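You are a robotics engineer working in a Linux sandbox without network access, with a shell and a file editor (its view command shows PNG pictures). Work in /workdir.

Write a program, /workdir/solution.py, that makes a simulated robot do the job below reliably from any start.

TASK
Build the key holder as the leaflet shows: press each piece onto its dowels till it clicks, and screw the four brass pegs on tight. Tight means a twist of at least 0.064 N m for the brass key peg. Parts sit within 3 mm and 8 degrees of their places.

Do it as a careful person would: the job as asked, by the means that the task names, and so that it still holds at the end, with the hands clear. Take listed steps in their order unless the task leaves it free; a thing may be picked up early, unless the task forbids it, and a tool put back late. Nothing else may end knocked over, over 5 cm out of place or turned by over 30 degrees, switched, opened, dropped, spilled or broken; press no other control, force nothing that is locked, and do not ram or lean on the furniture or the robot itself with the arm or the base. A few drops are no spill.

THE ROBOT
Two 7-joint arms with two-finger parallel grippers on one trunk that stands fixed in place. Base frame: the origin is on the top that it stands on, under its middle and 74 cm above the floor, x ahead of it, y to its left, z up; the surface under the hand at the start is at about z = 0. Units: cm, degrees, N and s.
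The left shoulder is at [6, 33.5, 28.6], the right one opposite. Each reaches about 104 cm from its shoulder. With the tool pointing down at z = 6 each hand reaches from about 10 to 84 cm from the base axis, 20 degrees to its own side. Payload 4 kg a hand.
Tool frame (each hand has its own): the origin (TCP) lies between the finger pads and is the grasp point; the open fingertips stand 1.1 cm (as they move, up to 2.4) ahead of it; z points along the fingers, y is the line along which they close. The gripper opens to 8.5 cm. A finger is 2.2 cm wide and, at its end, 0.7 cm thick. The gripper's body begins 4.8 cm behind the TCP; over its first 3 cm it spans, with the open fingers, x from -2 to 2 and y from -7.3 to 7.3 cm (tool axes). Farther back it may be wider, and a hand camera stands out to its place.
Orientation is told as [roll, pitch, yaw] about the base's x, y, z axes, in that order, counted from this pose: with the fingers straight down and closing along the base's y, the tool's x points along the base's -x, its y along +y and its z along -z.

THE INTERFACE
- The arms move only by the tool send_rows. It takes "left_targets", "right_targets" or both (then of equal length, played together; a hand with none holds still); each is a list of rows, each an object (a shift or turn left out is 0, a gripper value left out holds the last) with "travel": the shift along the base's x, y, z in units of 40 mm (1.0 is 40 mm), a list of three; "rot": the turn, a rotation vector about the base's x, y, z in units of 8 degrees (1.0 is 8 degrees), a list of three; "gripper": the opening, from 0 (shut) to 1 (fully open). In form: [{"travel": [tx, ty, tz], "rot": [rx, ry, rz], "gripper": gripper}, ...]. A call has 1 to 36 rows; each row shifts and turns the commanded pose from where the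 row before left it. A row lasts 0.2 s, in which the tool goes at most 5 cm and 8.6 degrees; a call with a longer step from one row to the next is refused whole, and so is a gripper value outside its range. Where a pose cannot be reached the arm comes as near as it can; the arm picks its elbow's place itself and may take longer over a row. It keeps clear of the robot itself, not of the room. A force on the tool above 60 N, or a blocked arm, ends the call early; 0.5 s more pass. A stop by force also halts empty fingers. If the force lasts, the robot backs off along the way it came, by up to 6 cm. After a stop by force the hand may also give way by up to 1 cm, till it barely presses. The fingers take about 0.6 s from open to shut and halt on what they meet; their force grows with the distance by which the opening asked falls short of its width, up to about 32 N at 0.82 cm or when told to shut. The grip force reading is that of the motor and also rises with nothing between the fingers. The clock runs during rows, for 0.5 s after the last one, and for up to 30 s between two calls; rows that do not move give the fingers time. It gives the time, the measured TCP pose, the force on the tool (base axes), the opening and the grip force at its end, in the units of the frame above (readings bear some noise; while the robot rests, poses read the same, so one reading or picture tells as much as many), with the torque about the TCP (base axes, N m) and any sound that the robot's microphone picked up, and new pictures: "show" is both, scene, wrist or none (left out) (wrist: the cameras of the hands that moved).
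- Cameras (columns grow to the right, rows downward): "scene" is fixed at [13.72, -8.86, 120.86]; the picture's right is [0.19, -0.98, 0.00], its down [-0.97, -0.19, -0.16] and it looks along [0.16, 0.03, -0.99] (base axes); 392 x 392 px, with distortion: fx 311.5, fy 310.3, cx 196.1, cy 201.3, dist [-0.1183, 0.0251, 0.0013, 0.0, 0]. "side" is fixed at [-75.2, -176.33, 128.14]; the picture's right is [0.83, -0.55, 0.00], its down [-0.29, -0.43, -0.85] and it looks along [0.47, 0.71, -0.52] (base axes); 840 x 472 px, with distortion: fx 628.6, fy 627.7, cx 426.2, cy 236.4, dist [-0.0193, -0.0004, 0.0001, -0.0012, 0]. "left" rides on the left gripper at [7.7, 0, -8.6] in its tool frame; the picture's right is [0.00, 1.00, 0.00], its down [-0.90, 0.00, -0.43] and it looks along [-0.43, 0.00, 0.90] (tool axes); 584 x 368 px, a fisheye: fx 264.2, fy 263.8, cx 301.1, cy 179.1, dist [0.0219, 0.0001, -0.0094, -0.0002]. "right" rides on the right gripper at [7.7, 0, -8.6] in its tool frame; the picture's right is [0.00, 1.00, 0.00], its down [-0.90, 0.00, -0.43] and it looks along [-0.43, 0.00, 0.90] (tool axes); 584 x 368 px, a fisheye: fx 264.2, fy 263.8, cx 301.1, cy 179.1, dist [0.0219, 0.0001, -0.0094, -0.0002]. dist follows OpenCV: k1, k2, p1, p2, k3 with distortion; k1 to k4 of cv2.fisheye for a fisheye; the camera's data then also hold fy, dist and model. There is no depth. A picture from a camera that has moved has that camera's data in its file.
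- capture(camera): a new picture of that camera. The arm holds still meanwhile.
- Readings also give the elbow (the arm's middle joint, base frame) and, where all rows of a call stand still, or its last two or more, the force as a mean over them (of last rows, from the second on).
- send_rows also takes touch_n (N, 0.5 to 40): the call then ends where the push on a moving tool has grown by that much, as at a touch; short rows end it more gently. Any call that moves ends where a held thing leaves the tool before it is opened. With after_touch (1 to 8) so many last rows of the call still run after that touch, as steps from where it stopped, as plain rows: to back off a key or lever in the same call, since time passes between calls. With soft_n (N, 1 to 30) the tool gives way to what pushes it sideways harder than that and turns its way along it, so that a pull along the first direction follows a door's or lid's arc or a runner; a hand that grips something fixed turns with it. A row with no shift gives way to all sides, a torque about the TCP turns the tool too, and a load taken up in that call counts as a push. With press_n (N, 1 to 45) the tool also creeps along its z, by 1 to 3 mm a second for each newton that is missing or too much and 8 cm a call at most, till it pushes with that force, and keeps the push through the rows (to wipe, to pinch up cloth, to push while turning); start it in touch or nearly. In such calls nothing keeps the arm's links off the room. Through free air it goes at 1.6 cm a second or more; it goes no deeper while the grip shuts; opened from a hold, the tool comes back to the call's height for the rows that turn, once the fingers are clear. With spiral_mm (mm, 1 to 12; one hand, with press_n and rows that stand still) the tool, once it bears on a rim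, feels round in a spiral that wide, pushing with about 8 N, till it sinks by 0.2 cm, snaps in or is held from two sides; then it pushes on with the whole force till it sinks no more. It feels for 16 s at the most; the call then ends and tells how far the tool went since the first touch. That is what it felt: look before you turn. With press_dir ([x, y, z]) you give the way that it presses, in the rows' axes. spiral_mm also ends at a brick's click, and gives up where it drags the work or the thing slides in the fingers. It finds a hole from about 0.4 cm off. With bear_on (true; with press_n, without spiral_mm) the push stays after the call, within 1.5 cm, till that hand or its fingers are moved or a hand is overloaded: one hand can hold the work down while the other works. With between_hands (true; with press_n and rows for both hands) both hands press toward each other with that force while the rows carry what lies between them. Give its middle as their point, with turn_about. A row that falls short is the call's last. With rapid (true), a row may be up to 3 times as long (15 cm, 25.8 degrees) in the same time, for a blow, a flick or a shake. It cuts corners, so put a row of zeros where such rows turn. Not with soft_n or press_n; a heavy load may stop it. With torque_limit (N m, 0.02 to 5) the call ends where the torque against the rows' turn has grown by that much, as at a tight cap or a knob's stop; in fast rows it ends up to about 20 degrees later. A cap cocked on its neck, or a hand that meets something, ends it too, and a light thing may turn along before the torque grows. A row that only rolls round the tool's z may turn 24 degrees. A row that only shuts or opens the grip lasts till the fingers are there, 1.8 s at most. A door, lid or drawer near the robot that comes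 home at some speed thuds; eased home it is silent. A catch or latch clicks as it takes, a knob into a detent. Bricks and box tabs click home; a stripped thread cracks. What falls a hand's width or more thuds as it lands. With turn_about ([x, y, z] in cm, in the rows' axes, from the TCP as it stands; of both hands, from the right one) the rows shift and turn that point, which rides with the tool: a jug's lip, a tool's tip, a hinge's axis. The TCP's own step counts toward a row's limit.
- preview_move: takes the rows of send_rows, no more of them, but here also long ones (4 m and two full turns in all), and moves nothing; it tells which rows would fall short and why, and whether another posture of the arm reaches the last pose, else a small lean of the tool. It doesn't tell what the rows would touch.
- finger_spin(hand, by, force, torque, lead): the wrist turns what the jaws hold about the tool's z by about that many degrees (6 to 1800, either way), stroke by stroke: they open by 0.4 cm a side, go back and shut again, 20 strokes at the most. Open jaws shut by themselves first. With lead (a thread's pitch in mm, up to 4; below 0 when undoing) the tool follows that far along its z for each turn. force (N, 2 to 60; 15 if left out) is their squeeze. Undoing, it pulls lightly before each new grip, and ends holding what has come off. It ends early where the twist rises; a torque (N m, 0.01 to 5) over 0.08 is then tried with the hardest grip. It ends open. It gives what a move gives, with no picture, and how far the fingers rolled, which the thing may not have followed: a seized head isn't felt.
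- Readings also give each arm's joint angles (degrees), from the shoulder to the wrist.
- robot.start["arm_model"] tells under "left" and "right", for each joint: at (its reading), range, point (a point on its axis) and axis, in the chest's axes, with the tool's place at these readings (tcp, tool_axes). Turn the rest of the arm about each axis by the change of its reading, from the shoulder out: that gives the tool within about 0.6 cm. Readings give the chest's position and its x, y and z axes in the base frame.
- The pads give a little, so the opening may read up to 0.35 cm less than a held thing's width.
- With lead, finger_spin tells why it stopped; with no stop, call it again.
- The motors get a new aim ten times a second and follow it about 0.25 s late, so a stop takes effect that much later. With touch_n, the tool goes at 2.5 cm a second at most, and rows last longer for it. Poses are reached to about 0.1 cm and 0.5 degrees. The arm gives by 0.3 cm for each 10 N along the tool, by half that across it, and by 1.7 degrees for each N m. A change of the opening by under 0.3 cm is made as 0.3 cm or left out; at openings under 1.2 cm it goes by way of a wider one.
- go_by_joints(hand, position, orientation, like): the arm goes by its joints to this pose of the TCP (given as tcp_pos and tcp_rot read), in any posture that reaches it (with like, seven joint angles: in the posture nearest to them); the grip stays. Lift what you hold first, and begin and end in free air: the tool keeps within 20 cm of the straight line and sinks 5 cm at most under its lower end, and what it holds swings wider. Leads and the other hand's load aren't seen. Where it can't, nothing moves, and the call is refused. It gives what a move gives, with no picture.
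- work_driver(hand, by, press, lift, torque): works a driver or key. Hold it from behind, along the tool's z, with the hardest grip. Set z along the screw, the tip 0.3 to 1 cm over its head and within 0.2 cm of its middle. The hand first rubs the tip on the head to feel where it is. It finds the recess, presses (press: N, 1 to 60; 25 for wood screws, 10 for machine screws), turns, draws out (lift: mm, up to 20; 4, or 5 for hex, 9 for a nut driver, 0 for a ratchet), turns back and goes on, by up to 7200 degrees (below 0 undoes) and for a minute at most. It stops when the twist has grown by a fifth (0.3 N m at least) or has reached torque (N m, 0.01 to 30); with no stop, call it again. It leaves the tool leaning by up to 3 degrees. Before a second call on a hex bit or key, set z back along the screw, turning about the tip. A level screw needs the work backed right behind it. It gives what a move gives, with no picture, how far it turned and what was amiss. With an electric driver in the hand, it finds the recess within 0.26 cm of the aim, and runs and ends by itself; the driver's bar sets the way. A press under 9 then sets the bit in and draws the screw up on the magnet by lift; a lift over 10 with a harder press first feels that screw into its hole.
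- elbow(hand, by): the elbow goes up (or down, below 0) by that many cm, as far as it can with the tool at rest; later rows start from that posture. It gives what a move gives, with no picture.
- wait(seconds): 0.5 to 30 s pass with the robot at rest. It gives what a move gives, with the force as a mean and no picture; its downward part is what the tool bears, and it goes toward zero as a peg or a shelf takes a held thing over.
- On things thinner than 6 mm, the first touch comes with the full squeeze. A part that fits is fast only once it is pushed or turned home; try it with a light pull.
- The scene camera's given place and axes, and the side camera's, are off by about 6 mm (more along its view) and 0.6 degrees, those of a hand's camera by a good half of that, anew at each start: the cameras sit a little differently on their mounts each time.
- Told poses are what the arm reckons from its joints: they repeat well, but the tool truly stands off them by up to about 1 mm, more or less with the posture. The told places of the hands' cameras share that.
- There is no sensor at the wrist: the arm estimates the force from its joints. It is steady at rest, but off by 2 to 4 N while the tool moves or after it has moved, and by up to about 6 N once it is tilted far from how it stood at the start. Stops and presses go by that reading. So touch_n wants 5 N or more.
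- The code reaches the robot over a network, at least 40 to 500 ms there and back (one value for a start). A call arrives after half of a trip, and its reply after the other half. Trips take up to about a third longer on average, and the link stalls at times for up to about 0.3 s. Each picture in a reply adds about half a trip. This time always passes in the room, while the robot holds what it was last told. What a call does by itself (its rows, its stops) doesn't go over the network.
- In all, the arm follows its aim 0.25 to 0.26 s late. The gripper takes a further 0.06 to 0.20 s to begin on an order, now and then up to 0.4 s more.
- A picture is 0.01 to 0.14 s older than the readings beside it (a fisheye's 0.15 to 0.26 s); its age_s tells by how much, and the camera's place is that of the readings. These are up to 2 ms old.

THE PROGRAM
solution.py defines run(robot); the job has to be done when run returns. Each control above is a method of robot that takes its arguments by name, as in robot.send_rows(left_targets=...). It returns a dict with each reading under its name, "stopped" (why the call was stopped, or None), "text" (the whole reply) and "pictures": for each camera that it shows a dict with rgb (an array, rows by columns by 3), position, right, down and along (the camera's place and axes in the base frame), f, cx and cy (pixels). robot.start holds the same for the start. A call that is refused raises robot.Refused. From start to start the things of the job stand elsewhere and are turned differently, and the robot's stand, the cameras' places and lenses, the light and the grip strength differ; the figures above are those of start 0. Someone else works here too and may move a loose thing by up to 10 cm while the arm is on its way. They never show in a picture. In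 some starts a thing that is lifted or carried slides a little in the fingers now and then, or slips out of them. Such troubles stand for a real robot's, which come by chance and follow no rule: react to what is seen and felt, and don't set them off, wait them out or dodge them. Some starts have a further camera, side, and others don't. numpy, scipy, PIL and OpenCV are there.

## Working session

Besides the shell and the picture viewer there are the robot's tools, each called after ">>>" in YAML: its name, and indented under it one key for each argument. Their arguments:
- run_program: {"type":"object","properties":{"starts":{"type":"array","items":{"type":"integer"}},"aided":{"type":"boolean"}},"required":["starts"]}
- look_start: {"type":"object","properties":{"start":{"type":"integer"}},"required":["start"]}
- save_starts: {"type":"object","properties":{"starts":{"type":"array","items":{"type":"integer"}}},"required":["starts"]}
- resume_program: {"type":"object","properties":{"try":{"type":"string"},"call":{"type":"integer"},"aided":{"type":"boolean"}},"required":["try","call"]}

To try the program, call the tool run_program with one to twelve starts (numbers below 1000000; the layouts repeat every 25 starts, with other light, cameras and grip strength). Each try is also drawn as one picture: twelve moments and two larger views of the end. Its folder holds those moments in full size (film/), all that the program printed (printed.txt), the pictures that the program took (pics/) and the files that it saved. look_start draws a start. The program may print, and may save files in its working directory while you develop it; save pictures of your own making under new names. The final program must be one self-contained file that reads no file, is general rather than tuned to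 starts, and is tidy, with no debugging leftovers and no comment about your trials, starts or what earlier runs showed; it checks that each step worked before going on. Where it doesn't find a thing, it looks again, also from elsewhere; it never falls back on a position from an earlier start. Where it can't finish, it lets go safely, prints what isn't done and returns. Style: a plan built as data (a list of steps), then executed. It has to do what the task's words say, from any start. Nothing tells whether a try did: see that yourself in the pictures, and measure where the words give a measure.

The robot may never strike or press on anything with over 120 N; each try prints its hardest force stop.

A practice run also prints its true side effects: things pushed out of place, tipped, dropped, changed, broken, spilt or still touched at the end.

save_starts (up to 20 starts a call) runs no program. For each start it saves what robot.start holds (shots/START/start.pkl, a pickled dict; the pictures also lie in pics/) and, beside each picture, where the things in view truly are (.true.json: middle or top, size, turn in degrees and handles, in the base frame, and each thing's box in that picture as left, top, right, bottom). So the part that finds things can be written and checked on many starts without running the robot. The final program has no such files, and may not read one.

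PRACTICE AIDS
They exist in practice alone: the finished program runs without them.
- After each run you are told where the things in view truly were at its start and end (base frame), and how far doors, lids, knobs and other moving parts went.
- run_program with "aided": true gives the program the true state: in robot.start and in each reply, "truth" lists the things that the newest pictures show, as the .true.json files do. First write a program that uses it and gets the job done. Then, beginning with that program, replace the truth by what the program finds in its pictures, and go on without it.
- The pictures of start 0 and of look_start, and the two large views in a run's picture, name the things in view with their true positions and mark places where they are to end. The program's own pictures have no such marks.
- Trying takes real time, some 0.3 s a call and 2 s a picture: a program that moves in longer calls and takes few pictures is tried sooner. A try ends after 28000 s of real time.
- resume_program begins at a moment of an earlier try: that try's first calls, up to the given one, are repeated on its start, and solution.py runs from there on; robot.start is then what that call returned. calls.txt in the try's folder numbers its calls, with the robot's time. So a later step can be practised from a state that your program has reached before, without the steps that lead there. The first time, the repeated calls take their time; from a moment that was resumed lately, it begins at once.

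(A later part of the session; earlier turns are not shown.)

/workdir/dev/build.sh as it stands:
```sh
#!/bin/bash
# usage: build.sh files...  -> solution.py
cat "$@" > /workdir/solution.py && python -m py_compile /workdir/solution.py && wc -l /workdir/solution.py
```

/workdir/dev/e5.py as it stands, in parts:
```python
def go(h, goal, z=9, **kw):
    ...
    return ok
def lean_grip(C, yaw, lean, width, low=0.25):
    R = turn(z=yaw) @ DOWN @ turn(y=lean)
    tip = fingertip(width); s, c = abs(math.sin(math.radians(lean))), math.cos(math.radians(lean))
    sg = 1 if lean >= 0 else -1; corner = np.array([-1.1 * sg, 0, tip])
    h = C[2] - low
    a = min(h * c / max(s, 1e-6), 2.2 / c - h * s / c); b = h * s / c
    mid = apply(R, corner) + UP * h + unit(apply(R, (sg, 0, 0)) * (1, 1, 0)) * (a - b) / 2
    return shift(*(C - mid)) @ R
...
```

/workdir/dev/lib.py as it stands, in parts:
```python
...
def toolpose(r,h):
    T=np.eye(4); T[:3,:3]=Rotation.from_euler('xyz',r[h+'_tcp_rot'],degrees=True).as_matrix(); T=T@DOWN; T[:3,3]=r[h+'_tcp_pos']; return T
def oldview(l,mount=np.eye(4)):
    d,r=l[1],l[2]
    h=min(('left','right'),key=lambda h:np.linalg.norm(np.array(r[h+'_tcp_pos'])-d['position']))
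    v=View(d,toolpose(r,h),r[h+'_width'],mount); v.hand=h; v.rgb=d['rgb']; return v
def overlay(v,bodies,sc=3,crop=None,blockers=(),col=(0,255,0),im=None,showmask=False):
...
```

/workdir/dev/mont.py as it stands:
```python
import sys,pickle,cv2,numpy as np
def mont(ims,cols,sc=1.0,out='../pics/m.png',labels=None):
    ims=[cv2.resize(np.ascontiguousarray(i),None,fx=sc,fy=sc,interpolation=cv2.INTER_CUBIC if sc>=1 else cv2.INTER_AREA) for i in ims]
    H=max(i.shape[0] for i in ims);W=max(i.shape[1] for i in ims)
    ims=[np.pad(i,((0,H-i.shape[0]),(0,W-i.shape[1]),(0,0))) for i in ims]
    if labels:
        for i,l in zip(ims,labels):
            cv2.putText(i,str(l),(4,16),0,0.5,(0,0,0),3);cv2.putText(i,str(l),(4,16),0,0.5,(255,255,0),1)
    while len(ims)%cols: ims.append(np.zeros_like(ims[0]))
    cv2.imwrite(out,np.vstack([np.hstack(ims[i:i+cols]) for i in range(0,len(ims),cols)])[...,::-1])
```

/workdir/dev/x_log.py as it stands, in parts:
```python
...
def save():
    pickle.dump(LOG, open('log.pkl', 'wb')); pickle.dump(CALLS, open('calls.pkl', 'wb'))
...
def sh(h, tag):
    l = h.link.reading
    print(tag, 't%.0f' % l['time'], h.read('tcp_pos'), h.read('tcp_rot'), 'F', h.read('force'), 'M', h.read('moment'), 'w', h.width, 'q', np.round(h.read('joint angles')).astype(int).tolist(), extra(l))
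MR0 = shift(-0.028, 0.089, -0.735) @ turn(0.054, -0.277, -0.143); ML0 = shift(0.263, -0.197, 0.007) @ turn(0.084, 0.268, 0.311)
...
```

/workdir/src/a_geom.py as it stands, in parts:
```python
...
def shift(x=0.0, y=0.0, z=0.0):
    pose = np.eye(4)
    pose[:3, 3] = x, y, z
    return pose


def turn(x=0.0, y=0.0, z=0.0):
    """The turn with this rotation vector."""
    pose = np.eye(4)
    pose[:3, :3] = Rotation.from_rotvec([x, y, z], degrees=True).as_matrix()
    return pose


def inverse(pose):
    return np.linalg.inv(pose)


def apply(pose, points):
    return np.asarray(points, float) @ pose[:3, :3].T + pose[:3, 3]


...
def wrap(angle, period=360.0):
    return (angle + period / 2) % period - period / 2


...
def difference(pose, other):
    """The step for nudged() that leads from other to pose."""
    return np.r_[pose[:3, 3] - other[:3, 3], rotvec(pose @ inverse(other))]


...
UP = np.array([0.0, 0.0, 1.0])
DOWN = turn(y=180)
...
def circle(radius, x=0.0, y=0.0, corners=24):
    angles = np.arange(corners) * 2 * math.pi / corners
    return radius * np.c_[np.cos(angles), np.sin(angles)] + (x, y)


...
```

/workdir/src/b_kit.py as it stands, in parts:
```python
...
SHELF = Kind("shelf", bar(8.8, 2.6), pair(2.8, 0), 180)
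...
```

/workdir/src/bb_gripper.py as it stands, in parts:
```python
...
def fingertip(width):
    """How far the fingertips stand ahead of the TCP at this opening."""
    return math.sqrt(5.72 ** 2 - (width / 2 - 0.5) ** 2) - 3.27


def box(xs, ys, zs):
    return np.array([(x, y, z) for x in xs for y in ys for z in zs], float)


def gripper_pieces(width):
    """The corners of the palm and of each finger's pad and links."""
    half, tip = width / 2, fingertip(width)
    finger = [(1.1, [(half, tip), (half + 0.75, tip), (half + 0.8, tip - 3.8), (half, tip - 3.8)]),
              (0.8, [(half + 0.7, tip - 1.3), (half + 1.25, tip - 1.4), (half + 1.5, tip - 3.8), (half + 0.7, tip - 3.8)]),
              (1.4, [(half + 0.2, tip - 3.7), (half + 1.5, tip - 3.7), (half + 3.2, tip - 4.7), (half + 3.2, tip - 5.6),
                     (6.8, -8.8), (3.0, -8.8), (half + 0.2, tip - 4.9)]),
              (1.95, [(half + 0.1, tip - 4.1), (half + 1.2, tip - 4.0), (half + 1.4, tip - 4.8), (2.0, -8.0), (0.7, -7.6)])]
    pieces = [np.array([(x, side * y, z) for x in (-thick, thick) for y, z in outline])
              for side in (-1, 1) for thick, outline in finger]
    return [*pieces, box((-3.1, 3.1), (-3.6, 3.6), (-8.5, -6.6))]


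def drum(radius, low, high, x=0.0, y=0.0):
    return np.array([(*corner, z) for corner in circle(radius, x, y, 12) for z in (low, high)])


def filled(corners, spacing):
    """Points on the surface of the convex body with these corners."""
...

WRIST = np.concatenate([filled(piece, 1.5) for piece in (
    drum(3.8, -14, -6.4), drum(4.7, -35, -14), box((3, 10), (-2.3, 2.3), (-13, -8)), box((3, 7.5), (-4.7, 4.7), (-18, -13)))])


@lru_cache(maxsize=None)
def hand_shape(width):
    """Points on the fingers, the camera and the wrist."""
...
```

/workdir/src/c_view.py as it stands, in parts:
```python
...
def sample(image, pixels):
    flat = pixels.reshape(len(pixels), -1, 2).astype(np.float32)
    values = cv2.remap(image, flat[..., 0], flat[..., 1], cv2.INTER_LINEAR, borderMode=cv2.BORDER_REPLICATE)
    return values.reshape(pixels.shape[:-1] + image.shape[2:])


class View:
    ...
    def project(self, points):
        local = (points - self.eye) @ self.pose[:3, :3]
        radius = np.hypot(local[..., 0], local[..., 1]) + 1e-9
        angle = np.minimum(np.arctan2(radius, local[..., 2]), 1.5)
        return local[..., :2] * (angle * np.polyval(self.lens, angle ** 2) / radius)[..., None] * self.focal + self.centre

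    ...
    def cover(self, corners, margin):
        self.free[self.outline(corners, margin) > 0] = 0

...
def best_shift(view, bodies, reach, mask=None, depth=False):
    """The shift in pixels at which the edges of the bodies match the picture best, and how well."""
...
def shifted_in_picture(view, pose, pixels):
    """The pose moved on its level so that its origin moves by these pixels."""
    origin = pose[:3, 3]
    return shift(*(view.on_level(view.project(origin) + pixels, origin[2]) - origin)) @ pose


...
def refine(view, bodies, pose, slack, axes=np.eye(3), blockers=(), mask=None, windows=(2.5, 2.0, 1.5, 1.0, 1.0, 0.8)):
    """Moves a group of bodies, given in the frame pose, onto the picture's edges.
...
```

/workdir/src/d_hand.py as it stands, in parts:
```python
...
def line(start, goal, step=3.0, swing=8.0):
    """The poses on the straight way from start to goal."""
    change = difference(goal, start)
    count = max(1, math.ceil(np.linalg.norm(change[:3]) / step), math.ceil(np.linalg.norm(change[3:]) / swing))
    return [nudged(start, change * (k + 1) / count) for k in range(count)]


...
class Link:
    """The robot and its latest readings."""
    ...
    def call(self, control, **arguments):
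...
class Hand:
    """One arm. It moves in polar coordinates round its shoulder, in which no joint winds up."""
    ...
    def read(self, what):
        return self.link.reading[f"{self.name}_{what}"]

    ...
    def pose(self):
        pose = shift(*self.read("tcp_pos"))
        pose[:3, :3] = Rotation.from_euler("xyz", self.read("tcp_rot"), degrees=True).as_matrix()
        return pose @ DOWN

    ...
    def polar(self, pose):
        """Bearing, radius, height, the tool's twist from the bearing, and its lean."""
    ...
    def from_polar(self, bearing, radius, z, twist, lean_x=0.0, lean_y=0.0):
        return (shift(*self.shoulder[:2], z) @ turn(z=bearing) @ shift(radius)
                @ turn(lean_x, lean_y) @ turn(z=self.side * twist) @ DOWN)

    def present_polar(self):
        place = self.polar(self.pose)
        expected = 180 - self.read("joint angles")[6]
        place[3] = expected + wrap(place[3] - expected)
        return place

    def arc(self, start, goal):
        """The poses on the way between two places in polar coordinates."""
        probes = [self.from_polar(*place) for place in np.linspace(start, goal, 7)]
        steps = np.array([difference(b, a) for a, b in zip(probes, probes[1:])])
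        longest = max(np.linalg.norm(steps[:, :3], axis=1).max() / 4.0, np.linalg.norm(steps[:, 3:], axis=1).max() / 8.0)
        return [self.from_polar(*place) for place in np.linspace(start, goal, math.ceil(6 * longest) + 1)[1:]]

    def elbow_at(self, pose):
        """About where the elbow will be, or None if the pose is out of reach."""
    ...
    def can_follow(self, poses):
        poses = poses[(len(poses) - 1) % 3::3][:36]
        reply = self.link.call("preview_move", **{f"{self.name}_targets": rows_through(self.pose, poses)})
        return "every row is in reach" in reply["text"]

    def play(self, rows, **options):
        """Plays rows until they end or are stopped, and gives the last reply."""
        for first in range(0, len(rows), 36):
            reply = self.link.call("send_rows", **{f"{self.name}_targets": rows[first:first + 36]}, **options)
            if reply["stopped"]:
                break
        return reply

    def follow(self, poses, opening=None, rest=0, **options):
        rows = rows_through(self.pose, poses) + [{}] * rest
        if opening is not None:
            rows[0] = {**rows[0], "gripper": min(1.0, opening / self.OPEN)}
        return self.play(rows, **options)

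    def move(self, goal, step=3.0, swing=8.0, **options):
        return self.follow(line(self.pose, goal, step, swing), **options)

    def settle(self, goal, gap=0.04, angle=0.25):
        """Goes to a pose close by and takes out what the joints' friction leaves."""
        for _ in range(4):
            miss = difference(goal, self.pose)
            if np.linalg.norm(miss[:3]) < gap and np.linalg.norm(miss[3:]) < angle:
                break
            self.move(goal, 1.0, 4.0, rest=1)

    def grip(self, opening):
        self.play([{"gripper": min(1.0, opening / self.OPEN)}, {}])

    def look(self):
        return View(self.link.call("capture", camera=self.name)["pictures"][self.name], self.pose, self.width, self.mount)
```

View /workdir/pics/m.png

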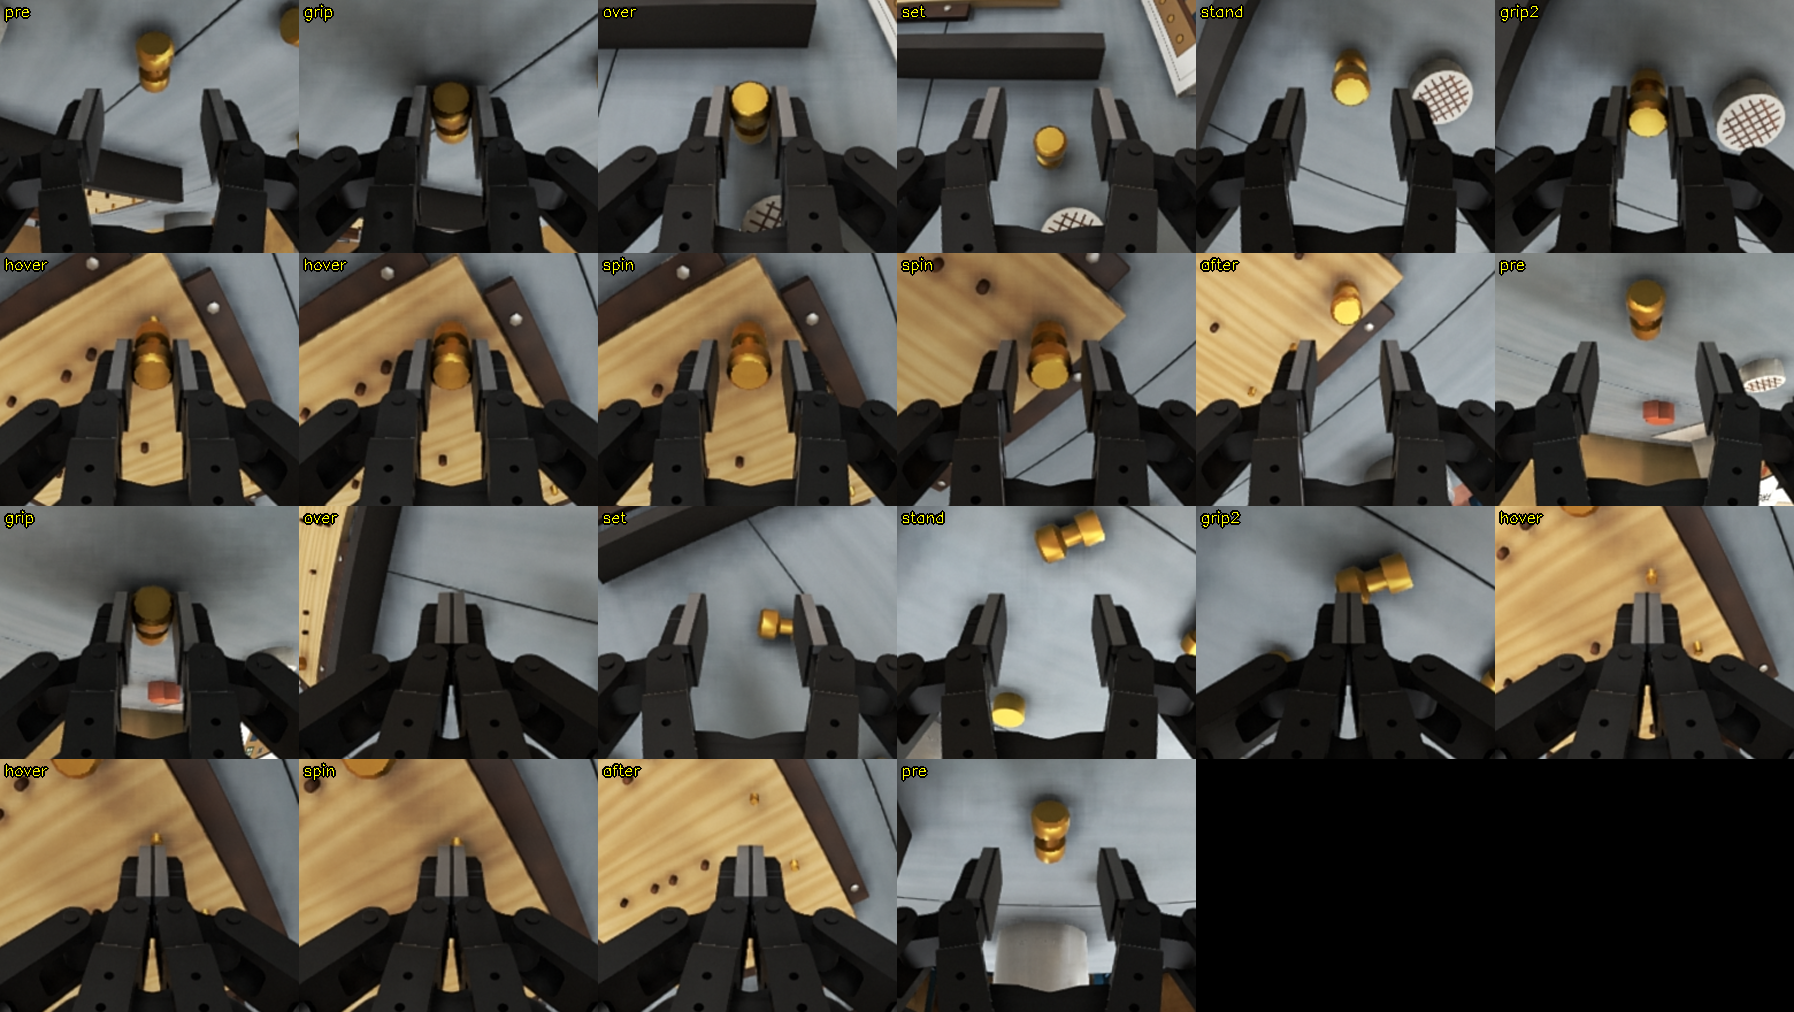

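```bash
cd /workdir/dev; cat > t14.py <<'EOF'
from lib import *
ML=shift(0.263,-0.197,0.007)@turn(0.084,0.268,0.311)
L=pickle.load(open('../runs/008_start0/log.pkl','rb'))
ims=[]
for l in L[-2:]:
    v=oldview(l,ML); r=l[2]; v.image=255*(v.image/255)**0.7; v.free[:]=1
    for c in gripper_pieces(r['right_width'])+[drum(3.8, -14, -6.4), drum(4.7, -35, -14), box((3, 10), (-2.3, 2.3), (-13, -8)), box((3, 7.5), (-4.7, 4.7), (-18, -13))]: v.cover(apply(toolpose(r,'right'),c),0)
    ims.append(overlay(v,[],1.6,showmask=True))
mont(ims,2)
EOF
python t14.py; tail -5 ../runs/008_start0/calls.txt
cat > e6.py <<'EOF'


def run(robot):
    print([k for k in robot.start if not k.startswith(('left', 'right'))])
    if 'arm_model' not in robot.start:
        robot.start['arm_model'] = {'left': {'point': [[6, 33, 0]]}, 'right': {'point': [[6, -33, 0]]}}
    link = Link(robot); R, L = Hand(link, 'right'), Hand(link, 'left'); R.mount, L.mount = MR0, ML0
    def pegyaw(p):
        r = link.call('capture', camera='right')
        return [(x['centre'], x['yaw']) for x in r['truth'] if 'peg' in x['name'] and math.dist(x['centre'][:2], p) < 3]
    try:
        L.follow(L.arc(L.present_polar(), np.array([0, 32, 28, 170, 0, 0])))
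        for i, y in enumerate((-1.08, 4.92, -13.01)):
            G = shift(21.33, y, 5.55) @ turn(z=-100) @ DOWN
            R.follow(R.arc(R.present_polar(), R.polar(shift(z=5) @ G)), opening=3.2); R.move(G, 1.0, rest=1); R.settle(G)
            if i == 2:
                for tq in (0.12, 0.16, 0.25):
                    r = link.call('finger_spin', hand='right', by=120, force=20, torque=tq, lead=1.0); sh(R, 'spin %s' % tq); print(pegyaw((21.3, y)))
                break
            R.grip(0); print(pegyaw((21.3, y))); m0 = R.read('moment')[2]
            for k in range(30 if i == 0 else 14):
                r = R.play([{'rot': [0, 0, (-1 if i == 0 else 1) * (3 if k < 14 else 6) / 8]}, {}, {}])
                print(k, 'yaw %.1f' % R.read('tcp_rot')[2], 'Mz %.2f' % (R.read('moment')[2] - m0), r.get('heard'), pegyaw((21.3, y)) if k % 4 == 3 else '')
            R.grip(3.2); R.move(shift(z=5) @ R.pose)
    finally:
        save()
EOF
cd ..; dev/build.sh src/[a-d]*.py dev/x_log.py dev/e6.py
```

```text
220 494.1 s send_rows
221 494.1 s capture
222 494.2 s preview_move
223 498.0 s send_rows
224 498.1 s capture
693 /workdir/solution.py
```

View /workdir/pics/m.png

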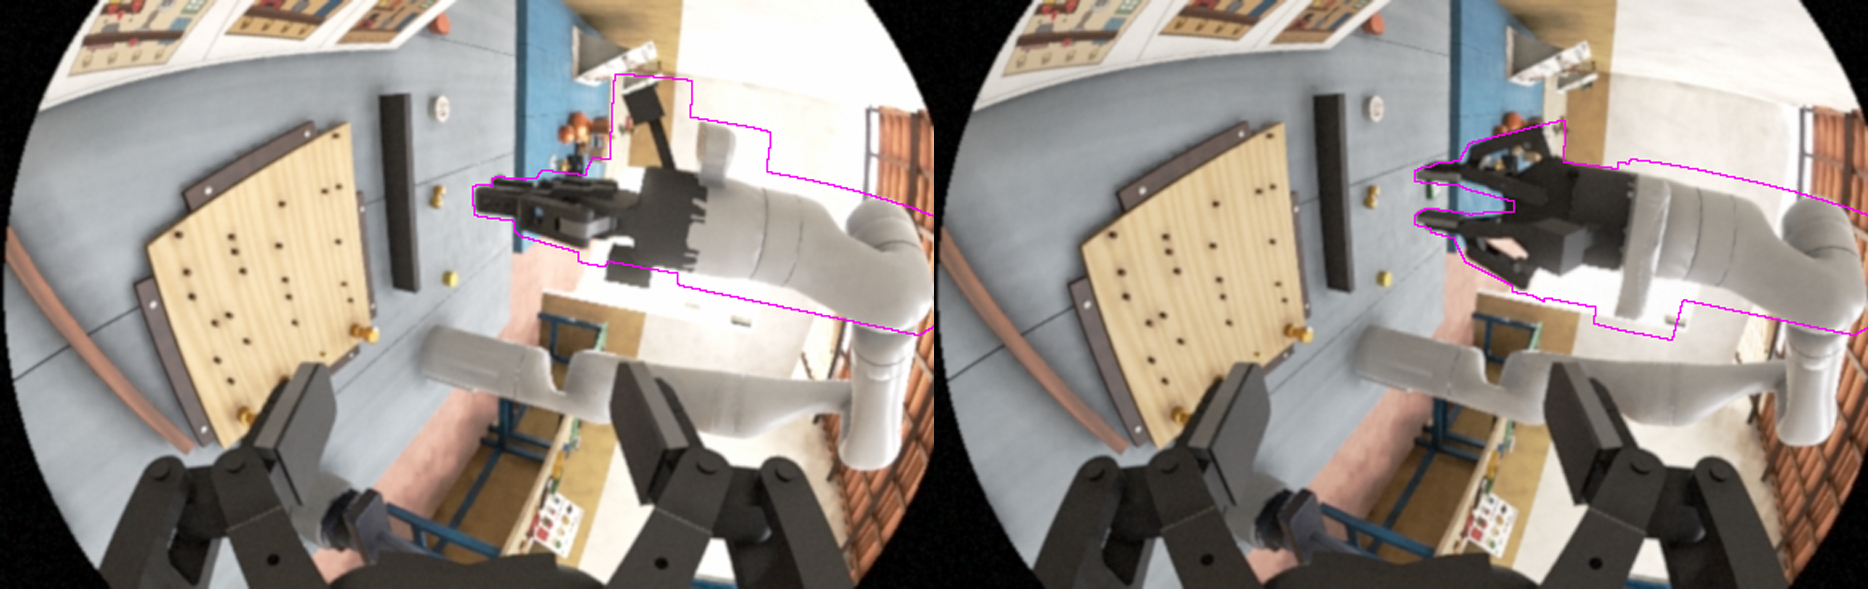

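>>> resume_program:
  try: "008_start0"
  call: 223
  aided: true

```text
start 0: the program ran to its end; ended at 624 s after 86 calls; force stops 0; side effects: none; picture: runs/009_start0/film.png
truly, at the start (base frame, cm): miniature ledge middle [34.5, 15.8, 1.6], turned 18.0 degrees; miniature roof middle [35.5, -24.0, 2.0], turned -14.0 degrees; miniature shelf middle [56.2, 27.1, 0.7], turned 70.0 degrees; miniature stove middle [42.2, 26.1, 1.1], turned -71.0 degrees; miniature pot middle [16.2, 46.9, 1.0], turned 63.0 degrees; miniature mortar middle [19.3, 39.7, 1.1], turned 178.0 degrees; miniature pestle middle [25.0, 26.9, 0.9], turned -87.0 degrees; miniature door middle [46.0, 41.2, 0.8], turned 64.0 degrees; miniature window middle [29.5, -60.2, 0.8], turned -172.0 degrees; miniature water jar middle [59.4, -36.6, 1.0], turned 161.0 degrees; miniature cheese middle [17.6, -38.4, 0.9], turned 162.0 degrees; miniature sieve middle [46.3, -36.6, 0.8], turned -116.0 degrees; brass key peg middle [36.7, -39.7, 1.0], turned 125.0 degrees; brass key peg middle [45.0, -50.5, 1.0], turned 40.0 degrees; brass key peg middle [23.8, -33.5, 1.0], turned -179.0 degrees; brass key peg middle [31.4, -46.4, 1.0], turned -170.0 degrees
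truly, at the end (base frame, cm): miniature ledge middle [34.5, 15.8, 1.6], turned 18.0 degrees; miniature roof middle [35.5, -24.0, 2.0], turned -14.0 degrees; miniature shelf middle [56.2, 27.1, 0.7], turned 70.0 degrees; miniature stove middle [42.2, 26.1, 1.1], turned -71.0 degrees; miniature pot middle [16.2, 46.9, 1.0], turned 63.0 degrees; miniature mortar middle [19.3, 39.7, 1.1], turned 178.0 degrees; miniature pestle middle [25.0, 26.9, 0.9], turned -87.0 degrees; miniature door middle [46.0, 41.2, 0.8], turned 64.0 degrees; miniature window middle [29.5, -60.2, 0.8], turned -172.0 degrees; miniature water jar middle [59.4, -36.6, 1.0], turned 161.0 degrees; miniature cheese middle [17.6, -38.4, 0.9], turned 162.0 degrees; miniature sieve middle [46.3, -36.6, 0.8], turned -116.0 degrees; brass key peg middle [21.2, -13.0, 2.9], turned 121.0 degrees; brass key peg middle [32.9, -35.2, 1.0], turned -140.0 degrees; brass key peg middle [21.3, -1.0, 2.9], turned 92.0 degrees; brass key peg middle [21.3, 5.0, 2.9], turned 178.0 degrees
['stopped', 'text', 'time', 'chest position', 'chest axes', 'truth', 'pictures', 'arm_model']
[([21.3, -1.0, 2.9], 102.0)]
0 yaw -102.8 Mz 0.09 None 
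1 yaw -105.6 Mz 0.14 None 
2 yaw -108.8 Mz 0.21 None 
3 yaw -111.5 Mz 0.13 None [([21.3, -1.0, 2.9], 92.0)]
4 yaw -114.8 Mz 0.11 None 
5 yaw -117.6 Mz -0.01 None 
6 yaw -120.6 Mz 0.17 None 
7 yaw -123.6 Mz 0.13 None [([21.3, -1.0, 2.9], 92.0)]
8 yaw -126.5 Mz 0.16 None 
9 yaw -129.5 Mz 0.19 None 
10 yaw -132.6 Mz 0.15 None 
11 yaw -135.8 Mz 0.08 None [([21.3, -1.0, 2.9], 92.0)]
12 yaw -138.7 Mz 0.10 None 
13 yaw -141.7 Mz 0.01 None 
14 yaw -147.5 Mz 0.19 None 
15 yaw -153.7 Mz 0.15 None [([21.3, -1.0, 2.9], 92.0)]
16 yaw -159.7 Mz 0.08 None 
17 yaw -165.7 Mz 0.14 None 
18 yaw -171.3 Mz 0.25 None 
19 yaw -177.9 Mz 0.19 None [([21.3, -1.0, 2.9], 92.0)]
20 yaw 176.1 Mz 0.01 None 
21 yaw 170.4 Mz 0.06 None 
22 yaw 164.6 Mz 0.31 None 
23 yaw 158.6 Mz 0.16 None [([21.3, -1.0, 2.9], 92.0)]
24 yaw 152.4 Mz 0.06 None 
25 yaw 146.5 Mz 0.12 None 
26 yaw 140.3 Mz 0.13 None 
27 yaw 134.3 Mz 0.13 None [([21.3, -1.0, 2.9], 92.0)]
28 yaw 128.4 Mz -0.08 None 
29 yaw 122.6 Mz 0.16 None 
[([21.3, 5.0, 2.9], 136.0)]
0 yaw -96.9 Mz -0.04 None 
1 yaw -93.9 Mz -0.10 None 
2 yaw -90.9 Mz 0.06 None 
3 yaw -87.9 Mz 0.00 None [([21.3, 5.0, 2.9], 147.0)]
4 yaw -84.9 Mz 0.01 None 
5 yaw -81.6 Mz 0.03 None 
6 yaw -78.9 Mz -0.06 None 
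7 yaw -75.7 Mz 0.07 None [([21.3, 5.0, 2.9], 160.0)]
8 yaw -73.0 Mz -0.03 None 
9 yaw -70.0 Mz -0.02 None 
10 yaw -66.8 Mz -0.03 None 
11 yaw -63.7 Mz 0.03 None [([21.3, 5.0, 2.9], 172.0)]
12 yaw -60.8 Mz -0.01 None 
13 yaw -57.7 Mz -0.06 None 
spin 0.12 t597 [21.38, -12.96, 5.45] [-0.2, 0.3, -114.0] F [-0.2, 0.5, 1.1] M [0.02, -0.09, 0.3] w 2.92 q [53, 24, 2, 141, -4, 14, 18] ['fingers rolled: 2.0', 'strokes: 2', 'stopped: the twist at the wrist rose to the torque asked for']
[([21.3, -13.0, 2.9], 123.0)]
spin 0.16 t609 [21.42, -12.93, 5.44] [-0.2, 0.3, -123.0] F [0.6, 0.4, 0.8] M [-0.07, 0.11, 0.32] w 2.92 q [55, 24, 4, 141, -7, 14, 13] ['fingers rolled: 2.0', 'strokes: 2', 'stopped: the twist at the wrist rose to the torque asked for']
[([21.3, -13.0, 2.9], 122.0)]
spin 0.25 t624 [21.35, -12.94, 5.4] [0.0, 0.2, -141.8] F [-1.1, -1.3, 2.1] M [0.16, -0.28, 0.25] w 2.92 q [58, 24, 8, 142, -13, 14, 0] ['fingers rolled: 48.0', 'strokes: 2', 'stopped: the twist at the wrist rose to the torque asked for']
[([21.2, -13.0, 2.9], 121.0)]
```

```bash
cd /workdir/dev; cat > t14.py <<'EOF'
from lib import *
ML=shift(0.263,-0.197,0.007)@turn(0.084,0.268,0.311)
L=pickle.load(open('../runs/008_start0/log.pkl','rb'))
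l=L[-2]; v=oldview(l,ML); T=toolpose(l[2],'right')
X,Z=np.meshgrid(np.arange(12,-10,-0.05),np.arange(4,-24,-0.05),indexing='ij')
ims=[]
for y in (0,-1.5*np.sign(apply(inverse(T),v.eye)[1])*-1):
    im=sample(255*(v.image/255)**0.6,v.project(apply(T,np.dstack([X,X*0+y,Z])))).astype(np.uint8).copy()
    for x in range(-10,13,2):
        for z in range(-24,5,2): cv2.circle(im,((4-z)*20,(12-x)*20),1+(x==0 or z%10==0),(255,0,255),-1)
    ims.append(im)
mont(ims,2,1.5)
EOF
python t14.py
```

```text
(no output)
```

View /workdir/pics/m.png

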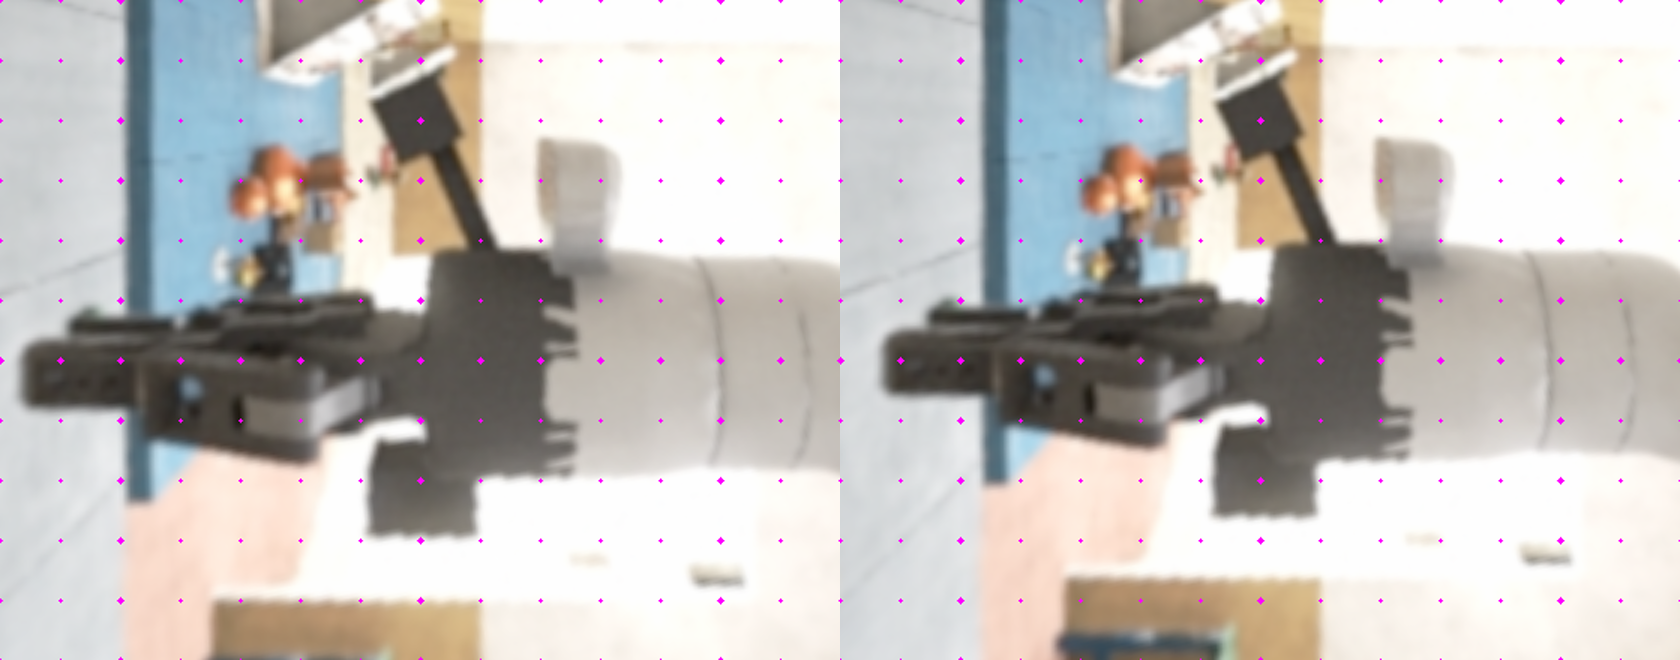

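```bash
cd /workdir; python - <<'EOF'
s=open('src/bb_gripper.py').read()
a=s.index('WRIST = '); b=s.index('@lru_cache')
s=s[:a]+'''WRIST = np.concatenate([filled(piece, 1.5) for piece in (
    drum(3.9, -26, -10), drum(5.0, -35, -26), box((-5.6, 3), (-2, 2), (-12, -8.3)),
    box((3, 9.7), (-2, 2), (-12, -8.2)), box((3, 7.4), (-4.7, 4.7), (-16.7, -13.8)))])


'''+s[b:]
s=s.replace("box((-3.1, 3.1), (-3.6, 3.6), (-8.5, -6.6))]","box((-3.1, 3.1), (-3.6, 3.6), (-10, -6.6))]")
open('src/bb_gripper.py','w').write(s)
e=open('dev/e5.py').read()
open('dev/e7.py','w').write(e[:e.index('def lean_grip')]+'''
def run(robot):
    link = Link(robot); R, L = Hand(link, 'right'), Hand(link, 'left'); R.mount, L.mount = MR0, ML0
    try:
        go(R, R.from_polar(0, 32, 28, 170))
        P0 = shift(56.2, 27.1, 0.7) @ turn(z=70); dark = []
        for s in (1, -1):
            P = P0 @ turn(x=90 * s); n = -P[:3, 2]
            eye = P[:3, 3] + n * 11 + UP * 14
            for yaw in (70, 250):
                T = shift(*eye) @ turn(z=yaw) @ DOWN @ shift(-7.7, 0, 8.6)
                if 60 < L.polar(T)[3] < 300: break
            go(L, T, opening=8.5); TAG[0] = 'sideview'; v = L.look()
            d, sc = best_shift(v, [(SHELF.solid, P)], 15); f = refine(v, [(SHELF.solid, np.eye(4))], shifted_in_picture(v, P, d), (.3, .3, .03, .1, .1, 3))
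            lum = lambda pts: sample(v.image, v.project(apply(f.pose, pts))).mean()
            dark.append((lum([(x, 0, -1.3) for x in (-2.8, 2.8)]) / lum([(x, 0, -1.3) for x in (-3.6, -2, 2, 3.6)]), f.pose)); print(s, dark[-1][0], f.support, f.pose[:3, 3])
        P = min(dark, key=lambda d: d[0])[1]
        if P[2, 1] < 0: P = P @ turn(z=180)
        for e in (1, -1):
            G = P @ shift(3.1 * e, -0.45 + fingertip(2.6), 0) @ turn(x=-90) @ turn(z=90 + 90 * e) @ DOWN
            print(e, L.polar(G), G[:3, 0] @ P[:3, 0])
            if 60 < L.polar(G)[3] < 300: break
        go(L, shift(z=3) @ G, opening=5); L.move(G, 1.0, rest=1); L.settle(G, 0.08, 0.6); L.grip(0); sh(L, 'gripA'); TAG[0] = 'gripA'; L.look()
        held = inverse(L.pose) @ P
        GB = shift(-2.3 * e, 0, -0.7 + fingertip(1.4)) @ turn(z=90 - 90 * e) @ DOWN
        opts = []
        for yaw in range(0, 360, 30):
            H = shift(36, 5, 13) @ turn(z=yaw) @ turn(x=45)
            A, B = H @ inverse(held), H @ GB
            okA = L.can_follow(line(L.pose, shift(z=10) @ L.pose) + L.arc(L.polar(shift(z=10) @ L.pose), L.polar(A))); okB = R.can_follow(R.arc(R.present_polar(), R.polar(B)))
            print(yaw, np.round(L.polar(A)[3:]), okA, L.elbow_at(A) is not None, np.round(R.polar(B)[3:]), okB, R.elbow_at(B) is not None)
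            if okA and okB: opts.append((abs(wrap(yaw)), H))
        H = min(opts, key=lambda o: o[0])[1]
        go(L, H @ inverse(held), z=11); sh(L, 'present'); TAG[0] = 'present'; L.look()
        H = L.pose @ held
        go(R, H @ GB @ shift(z=-5), opening=4.5, z=11); sh(R, 'B pre'); TAG[0] = 'Bpre'; v = R.look()
        for c in gripper_pieces(L.width): v.cover(apply(L.pose, c), 3)
        d, sc = best_shift(v, [(SHELF.solid, H)], 10); f = refine(v, [(SHELF.solid, np.eye(4))], shifted_in_picture(v, H, d), (.3, .3, .3, 2, 2, 2)); print(d, sc, f.support, f.seen, difference(f.pose, H))
        R.move(H @ GB, 1.0, rest=1, touch_n=8); R.settle(H @ GB); TAG[0] = 'Bin'; R.look(); R.grip(0); sh(R, 'gripB'); sh(L, 'A')
        L.grip(4.5); sh(R, 'B alone'); L.move(L.pose @ shift(z=-5), 1.5); TAG[0] = 'Balone'; R.look()
        go(L, L.from_polar(0, 32, 28, 170))
        S = shift(54, -47, 1.3) @ turn(z=0)
        if not 60 < R.polar(S @ GB)[3] < 300: S = S @ turn(z=180)
        go(R, shift(z=1) @ S @ GB, z=10); R.move(shift(z=-0.4) @ S @ GB, 0.15, touch_n=5); sh(R, 'down'); R.grip(3.5); R.move(shift(z=5) @ R.pose, 1.5, rest=2); TAG[0] = 'set'; R.look()
        TAG[0] = 'mast'
        for T in (shift(25, -14, 22) @ turn(z=180) @ DOWN, shift(22, -18, 14) @ turn(z=-200) @ DOWN @ turn(y=-25), shift(32, -5, 20) @ turn(z=-180) @ DOWN @ turn(y=-35), shift(32, -5, 35) @ turn(z=-180) @ DOWN @ turn(y=-50)):
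            go(R, T, opening=8.5); R.look()
        go(R, R.from_polar(0, 32, 28, 170))
        for T in (shift(20, 14, 16) @ turn(z=220) @ DOWN @ turn(y=-25),):
            go(L, T, opening=8.5); L.look()
        TAG[0] = 'leaflet'
        for T in (shift(52, 34, 24) @ turn(z=90) @ DOWN, shift(62, 34, 22) @ turn(z=90) @ DOWN @ turn(y=-20), shift(58, 40, 24) @ turn(z=20) @ DOWN):
            go(L, T); L.look()
        go(R, shift(60, -42, 24) @ turn(z=-90) @ DOWN); R.look()
    finally:
        save()
''')
EOF
dev/build.sh src/[a-d]*.py dev/x_log.py dev/e7.py
```

```text
735 /workdir/solution.py
```

>>> run_program:
  starts: [0]
  aided: true

```text
start 0: the program ran to its end; ended at 94 s after 91 calls; force stops 0; side effects: none; picture: runs/010_start0/film.png
truly, at the start (base frame, cm): miniature ledge middle [34.5, 15.8, 1.6], turned 18.0 degrees; miniature roof middle [35.5, -24.0, 2.0], turned -14.0 degrees; miniature shelf middle [56.2, 27.1, 0.7], turned 70.0 degrees; miniature stove middle [42.2, 26.1, 1.1], turned -71.0 degrees; miniature pot middle [16.2, 46.9, 1.0], turned 63.0 degrees; miniature mortar middle [19.3, 39.7, 1.1], turned 178.0 degrees; miniature pestle middle [25.0, 26.9, 0.9], turned -87.0 degrees; miniature door middle [46.0, 41.2, 0.8], turned 64.0 degrees; miniature window middle [29.5, -60.2, 0.8], turned -172.0 degrees; miniature water jar middle [59.4, -36.6, 1.0], turned 161.0 degrees; miniature cheese middle [17.6, -38.4, 0.9], turned 162.0 degrees; miniature sieve middle [46.3, -36.6, 0.8], turned -116.0 degrees; brass key peg middle [36.7, -39.7, 1.0], turned 125.0 degrees; brass key peg middle [45.0, -50.5, 1.0], turned 40.0 degrees; brass key peg middle [23.8, -33.5, 1.0], turned -179.0 degrees;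 brass key peg middle [31.4, -46.4, 1.0], turned -170.0 degrees
truly, at the end (base frame, cm): miniature ledge middle [34.5, 15.8, 1.6], turned 18.0 degrees; miniature roof middle [35.5, -24.0, 2.0], turned -14.0 degrees; miniature shelf middle [54.1, -46.9, 1.3], turned -180.0 degrees; miniature stove middle [42.2, 26.1, 1.1], turned -71.0 degrees; miniature pot middle [16.2, 46.9, 1.0], turned 63.0 degrees; miniature mortar middle [19.3, 39.7, 1.1], turned 178.0 degrees; miniature pestle middle [25.0, 26.9, 0.9], turned -87.0 degrees; miniature door middle [46.0, 41.2, 0.8], turned 64.0 degrees; miniature window middle [29.5, -60.2, 0.8], turned -172.0 degrees; miniature water jar middle [59.4, -36.6, 1.0], turned 161.0 degrees; miniature cheese middle [17.6, -38.4, 0.9], turned 162.0 degrees; miniature sieve middle [46.3, -36.6, 0.8], turned -116.0 degrees; brass key peg middle [36.7, -39.7, 1.0], turned 125.0 degrees; brass key peg middle [45.0, -50.5, 1.0], turned 40.0 degrees; brass key peg middle [23.8, -33.5, 1.0], turned -179.0 degrees; brass key peg middle [31.4, -46.4, 1.0], turned -170.0 degrees
1 0.55882245 0.7424064330208913 [56.29 27.07  0.65]
-1 0.96016705 0.8435042062198124 [56.09 27.07  0.65]
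1 [ -3.38  51.47   2.59 252.76   0.01   0.02] 0.9999999999999997
gripA t22 [57.36, 29.94, 2.65] [-0.3, 0.2, -110.5] F [1.6, -0.8, 0.7] M [0.03, 0.45, -0.05] w 2.61 q [20, 49, 27, 92, -28, 46, -50] []
0 [219. -35. -28.] True True [ 53.  27. -36.] True True
30 [249. -16. -42.] True False [ 21.  42. -16.] True True
60 [279.   7. -44.] False False [350.  44.   8.] True True
90 [311.  30. -34.] True True [319.  34.  30.] True True
120 [344.  43. -12.] False True [289.  14.  43.] False False
150 [16. 43. 13.] True True [259.  -8.  44.] False False
180 [48. 30. 33.] True True [231. -29.  35.] False False
210 [78.  9. 44.] True True [202. -42.  17.] False True
240 [107. -13.  43.] True True [173. -45.  -5.] True True
270 [135. -32.  32.] True True [144. -37. -26.] True True
300 [163. -43.  13.] True True [115. -19. -41.] True True
330 [191. -44.  -8.] True True [ 84.   4. -45.] True True
present t28 [39.12, 6.45, 14.43] [44.7, 0.3, -179.9] F [-0.7, -0.3, 1.3] M [0.11, -0.11, 0.09] w 2.61 q [-14, 34, -30, 126, -64, 31, 48] []
B pre t34 [33.72, 0.36, 17.59] [45.1, -0.1, 0.0] F [1.3, 0.8, 0.3] M [-0.07, 0.07, 0.28] w 4.52 q [-26, 46, -72, 130, 42, 8, 110] []
[1. 1.] 0.6633282225165101 0.9078098683191689 0.5871559633027527 [ 0.08  0.14 -0.08  0.08 -0.67 -0.21]
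gripB t43 [33.77, 3.86, 14.26] [44.8, -0.1, 0.2] F [-0.5, 1.1, 0.3] M [-0.02, -0.1, 0.12] w 1.4 q [-12, 45, -58, 129, 43, -2, 109] []
A t43 [39.13, 6.46, 14.43] [44.8, 0.3, -179.9] F [-0.8, -1.2, 1.5] M [0.11, -0.26, 0.08] w 2.61 q [-14, 34, -30, 126, -64, 31, 48] []
B alone t44 [33.78, 3.85, 14.25] [44.7, 0.0, 0.1] F [-0.2, 1.0, 0.3] M [-0.13, -0.2, 0.03] w 1.4 q [-12, 45, -58, 129, 43, -2, 108] []
down t57 [56.32, -47.03, 3.04] [0.0, -0.3, -179.9] F [-1.2, 0.3, 1.5] M [0.02, -0.14, 0.08] w 1.4 q [-15, 47, 1, 90, -1, 43, 17] ["stopped in row 9 (right hand): the force on the tool changed by as much as was asked; the commanded pose now lies on the row's line, as far along as the tool got"]
```

```bash
cd /workdir/dev; cat > t13.py <<'EOF'
from lib import *
L=pickle.load(open('../runs/010_start0/log.pkl','rb'))
mont([l[1]['rgb'] for l in L],4,0.8,labels=[f'{i} {l[0]}' for i,l in enumerate(L)])
EOF
python t13.py
```

```text
(no output)
```

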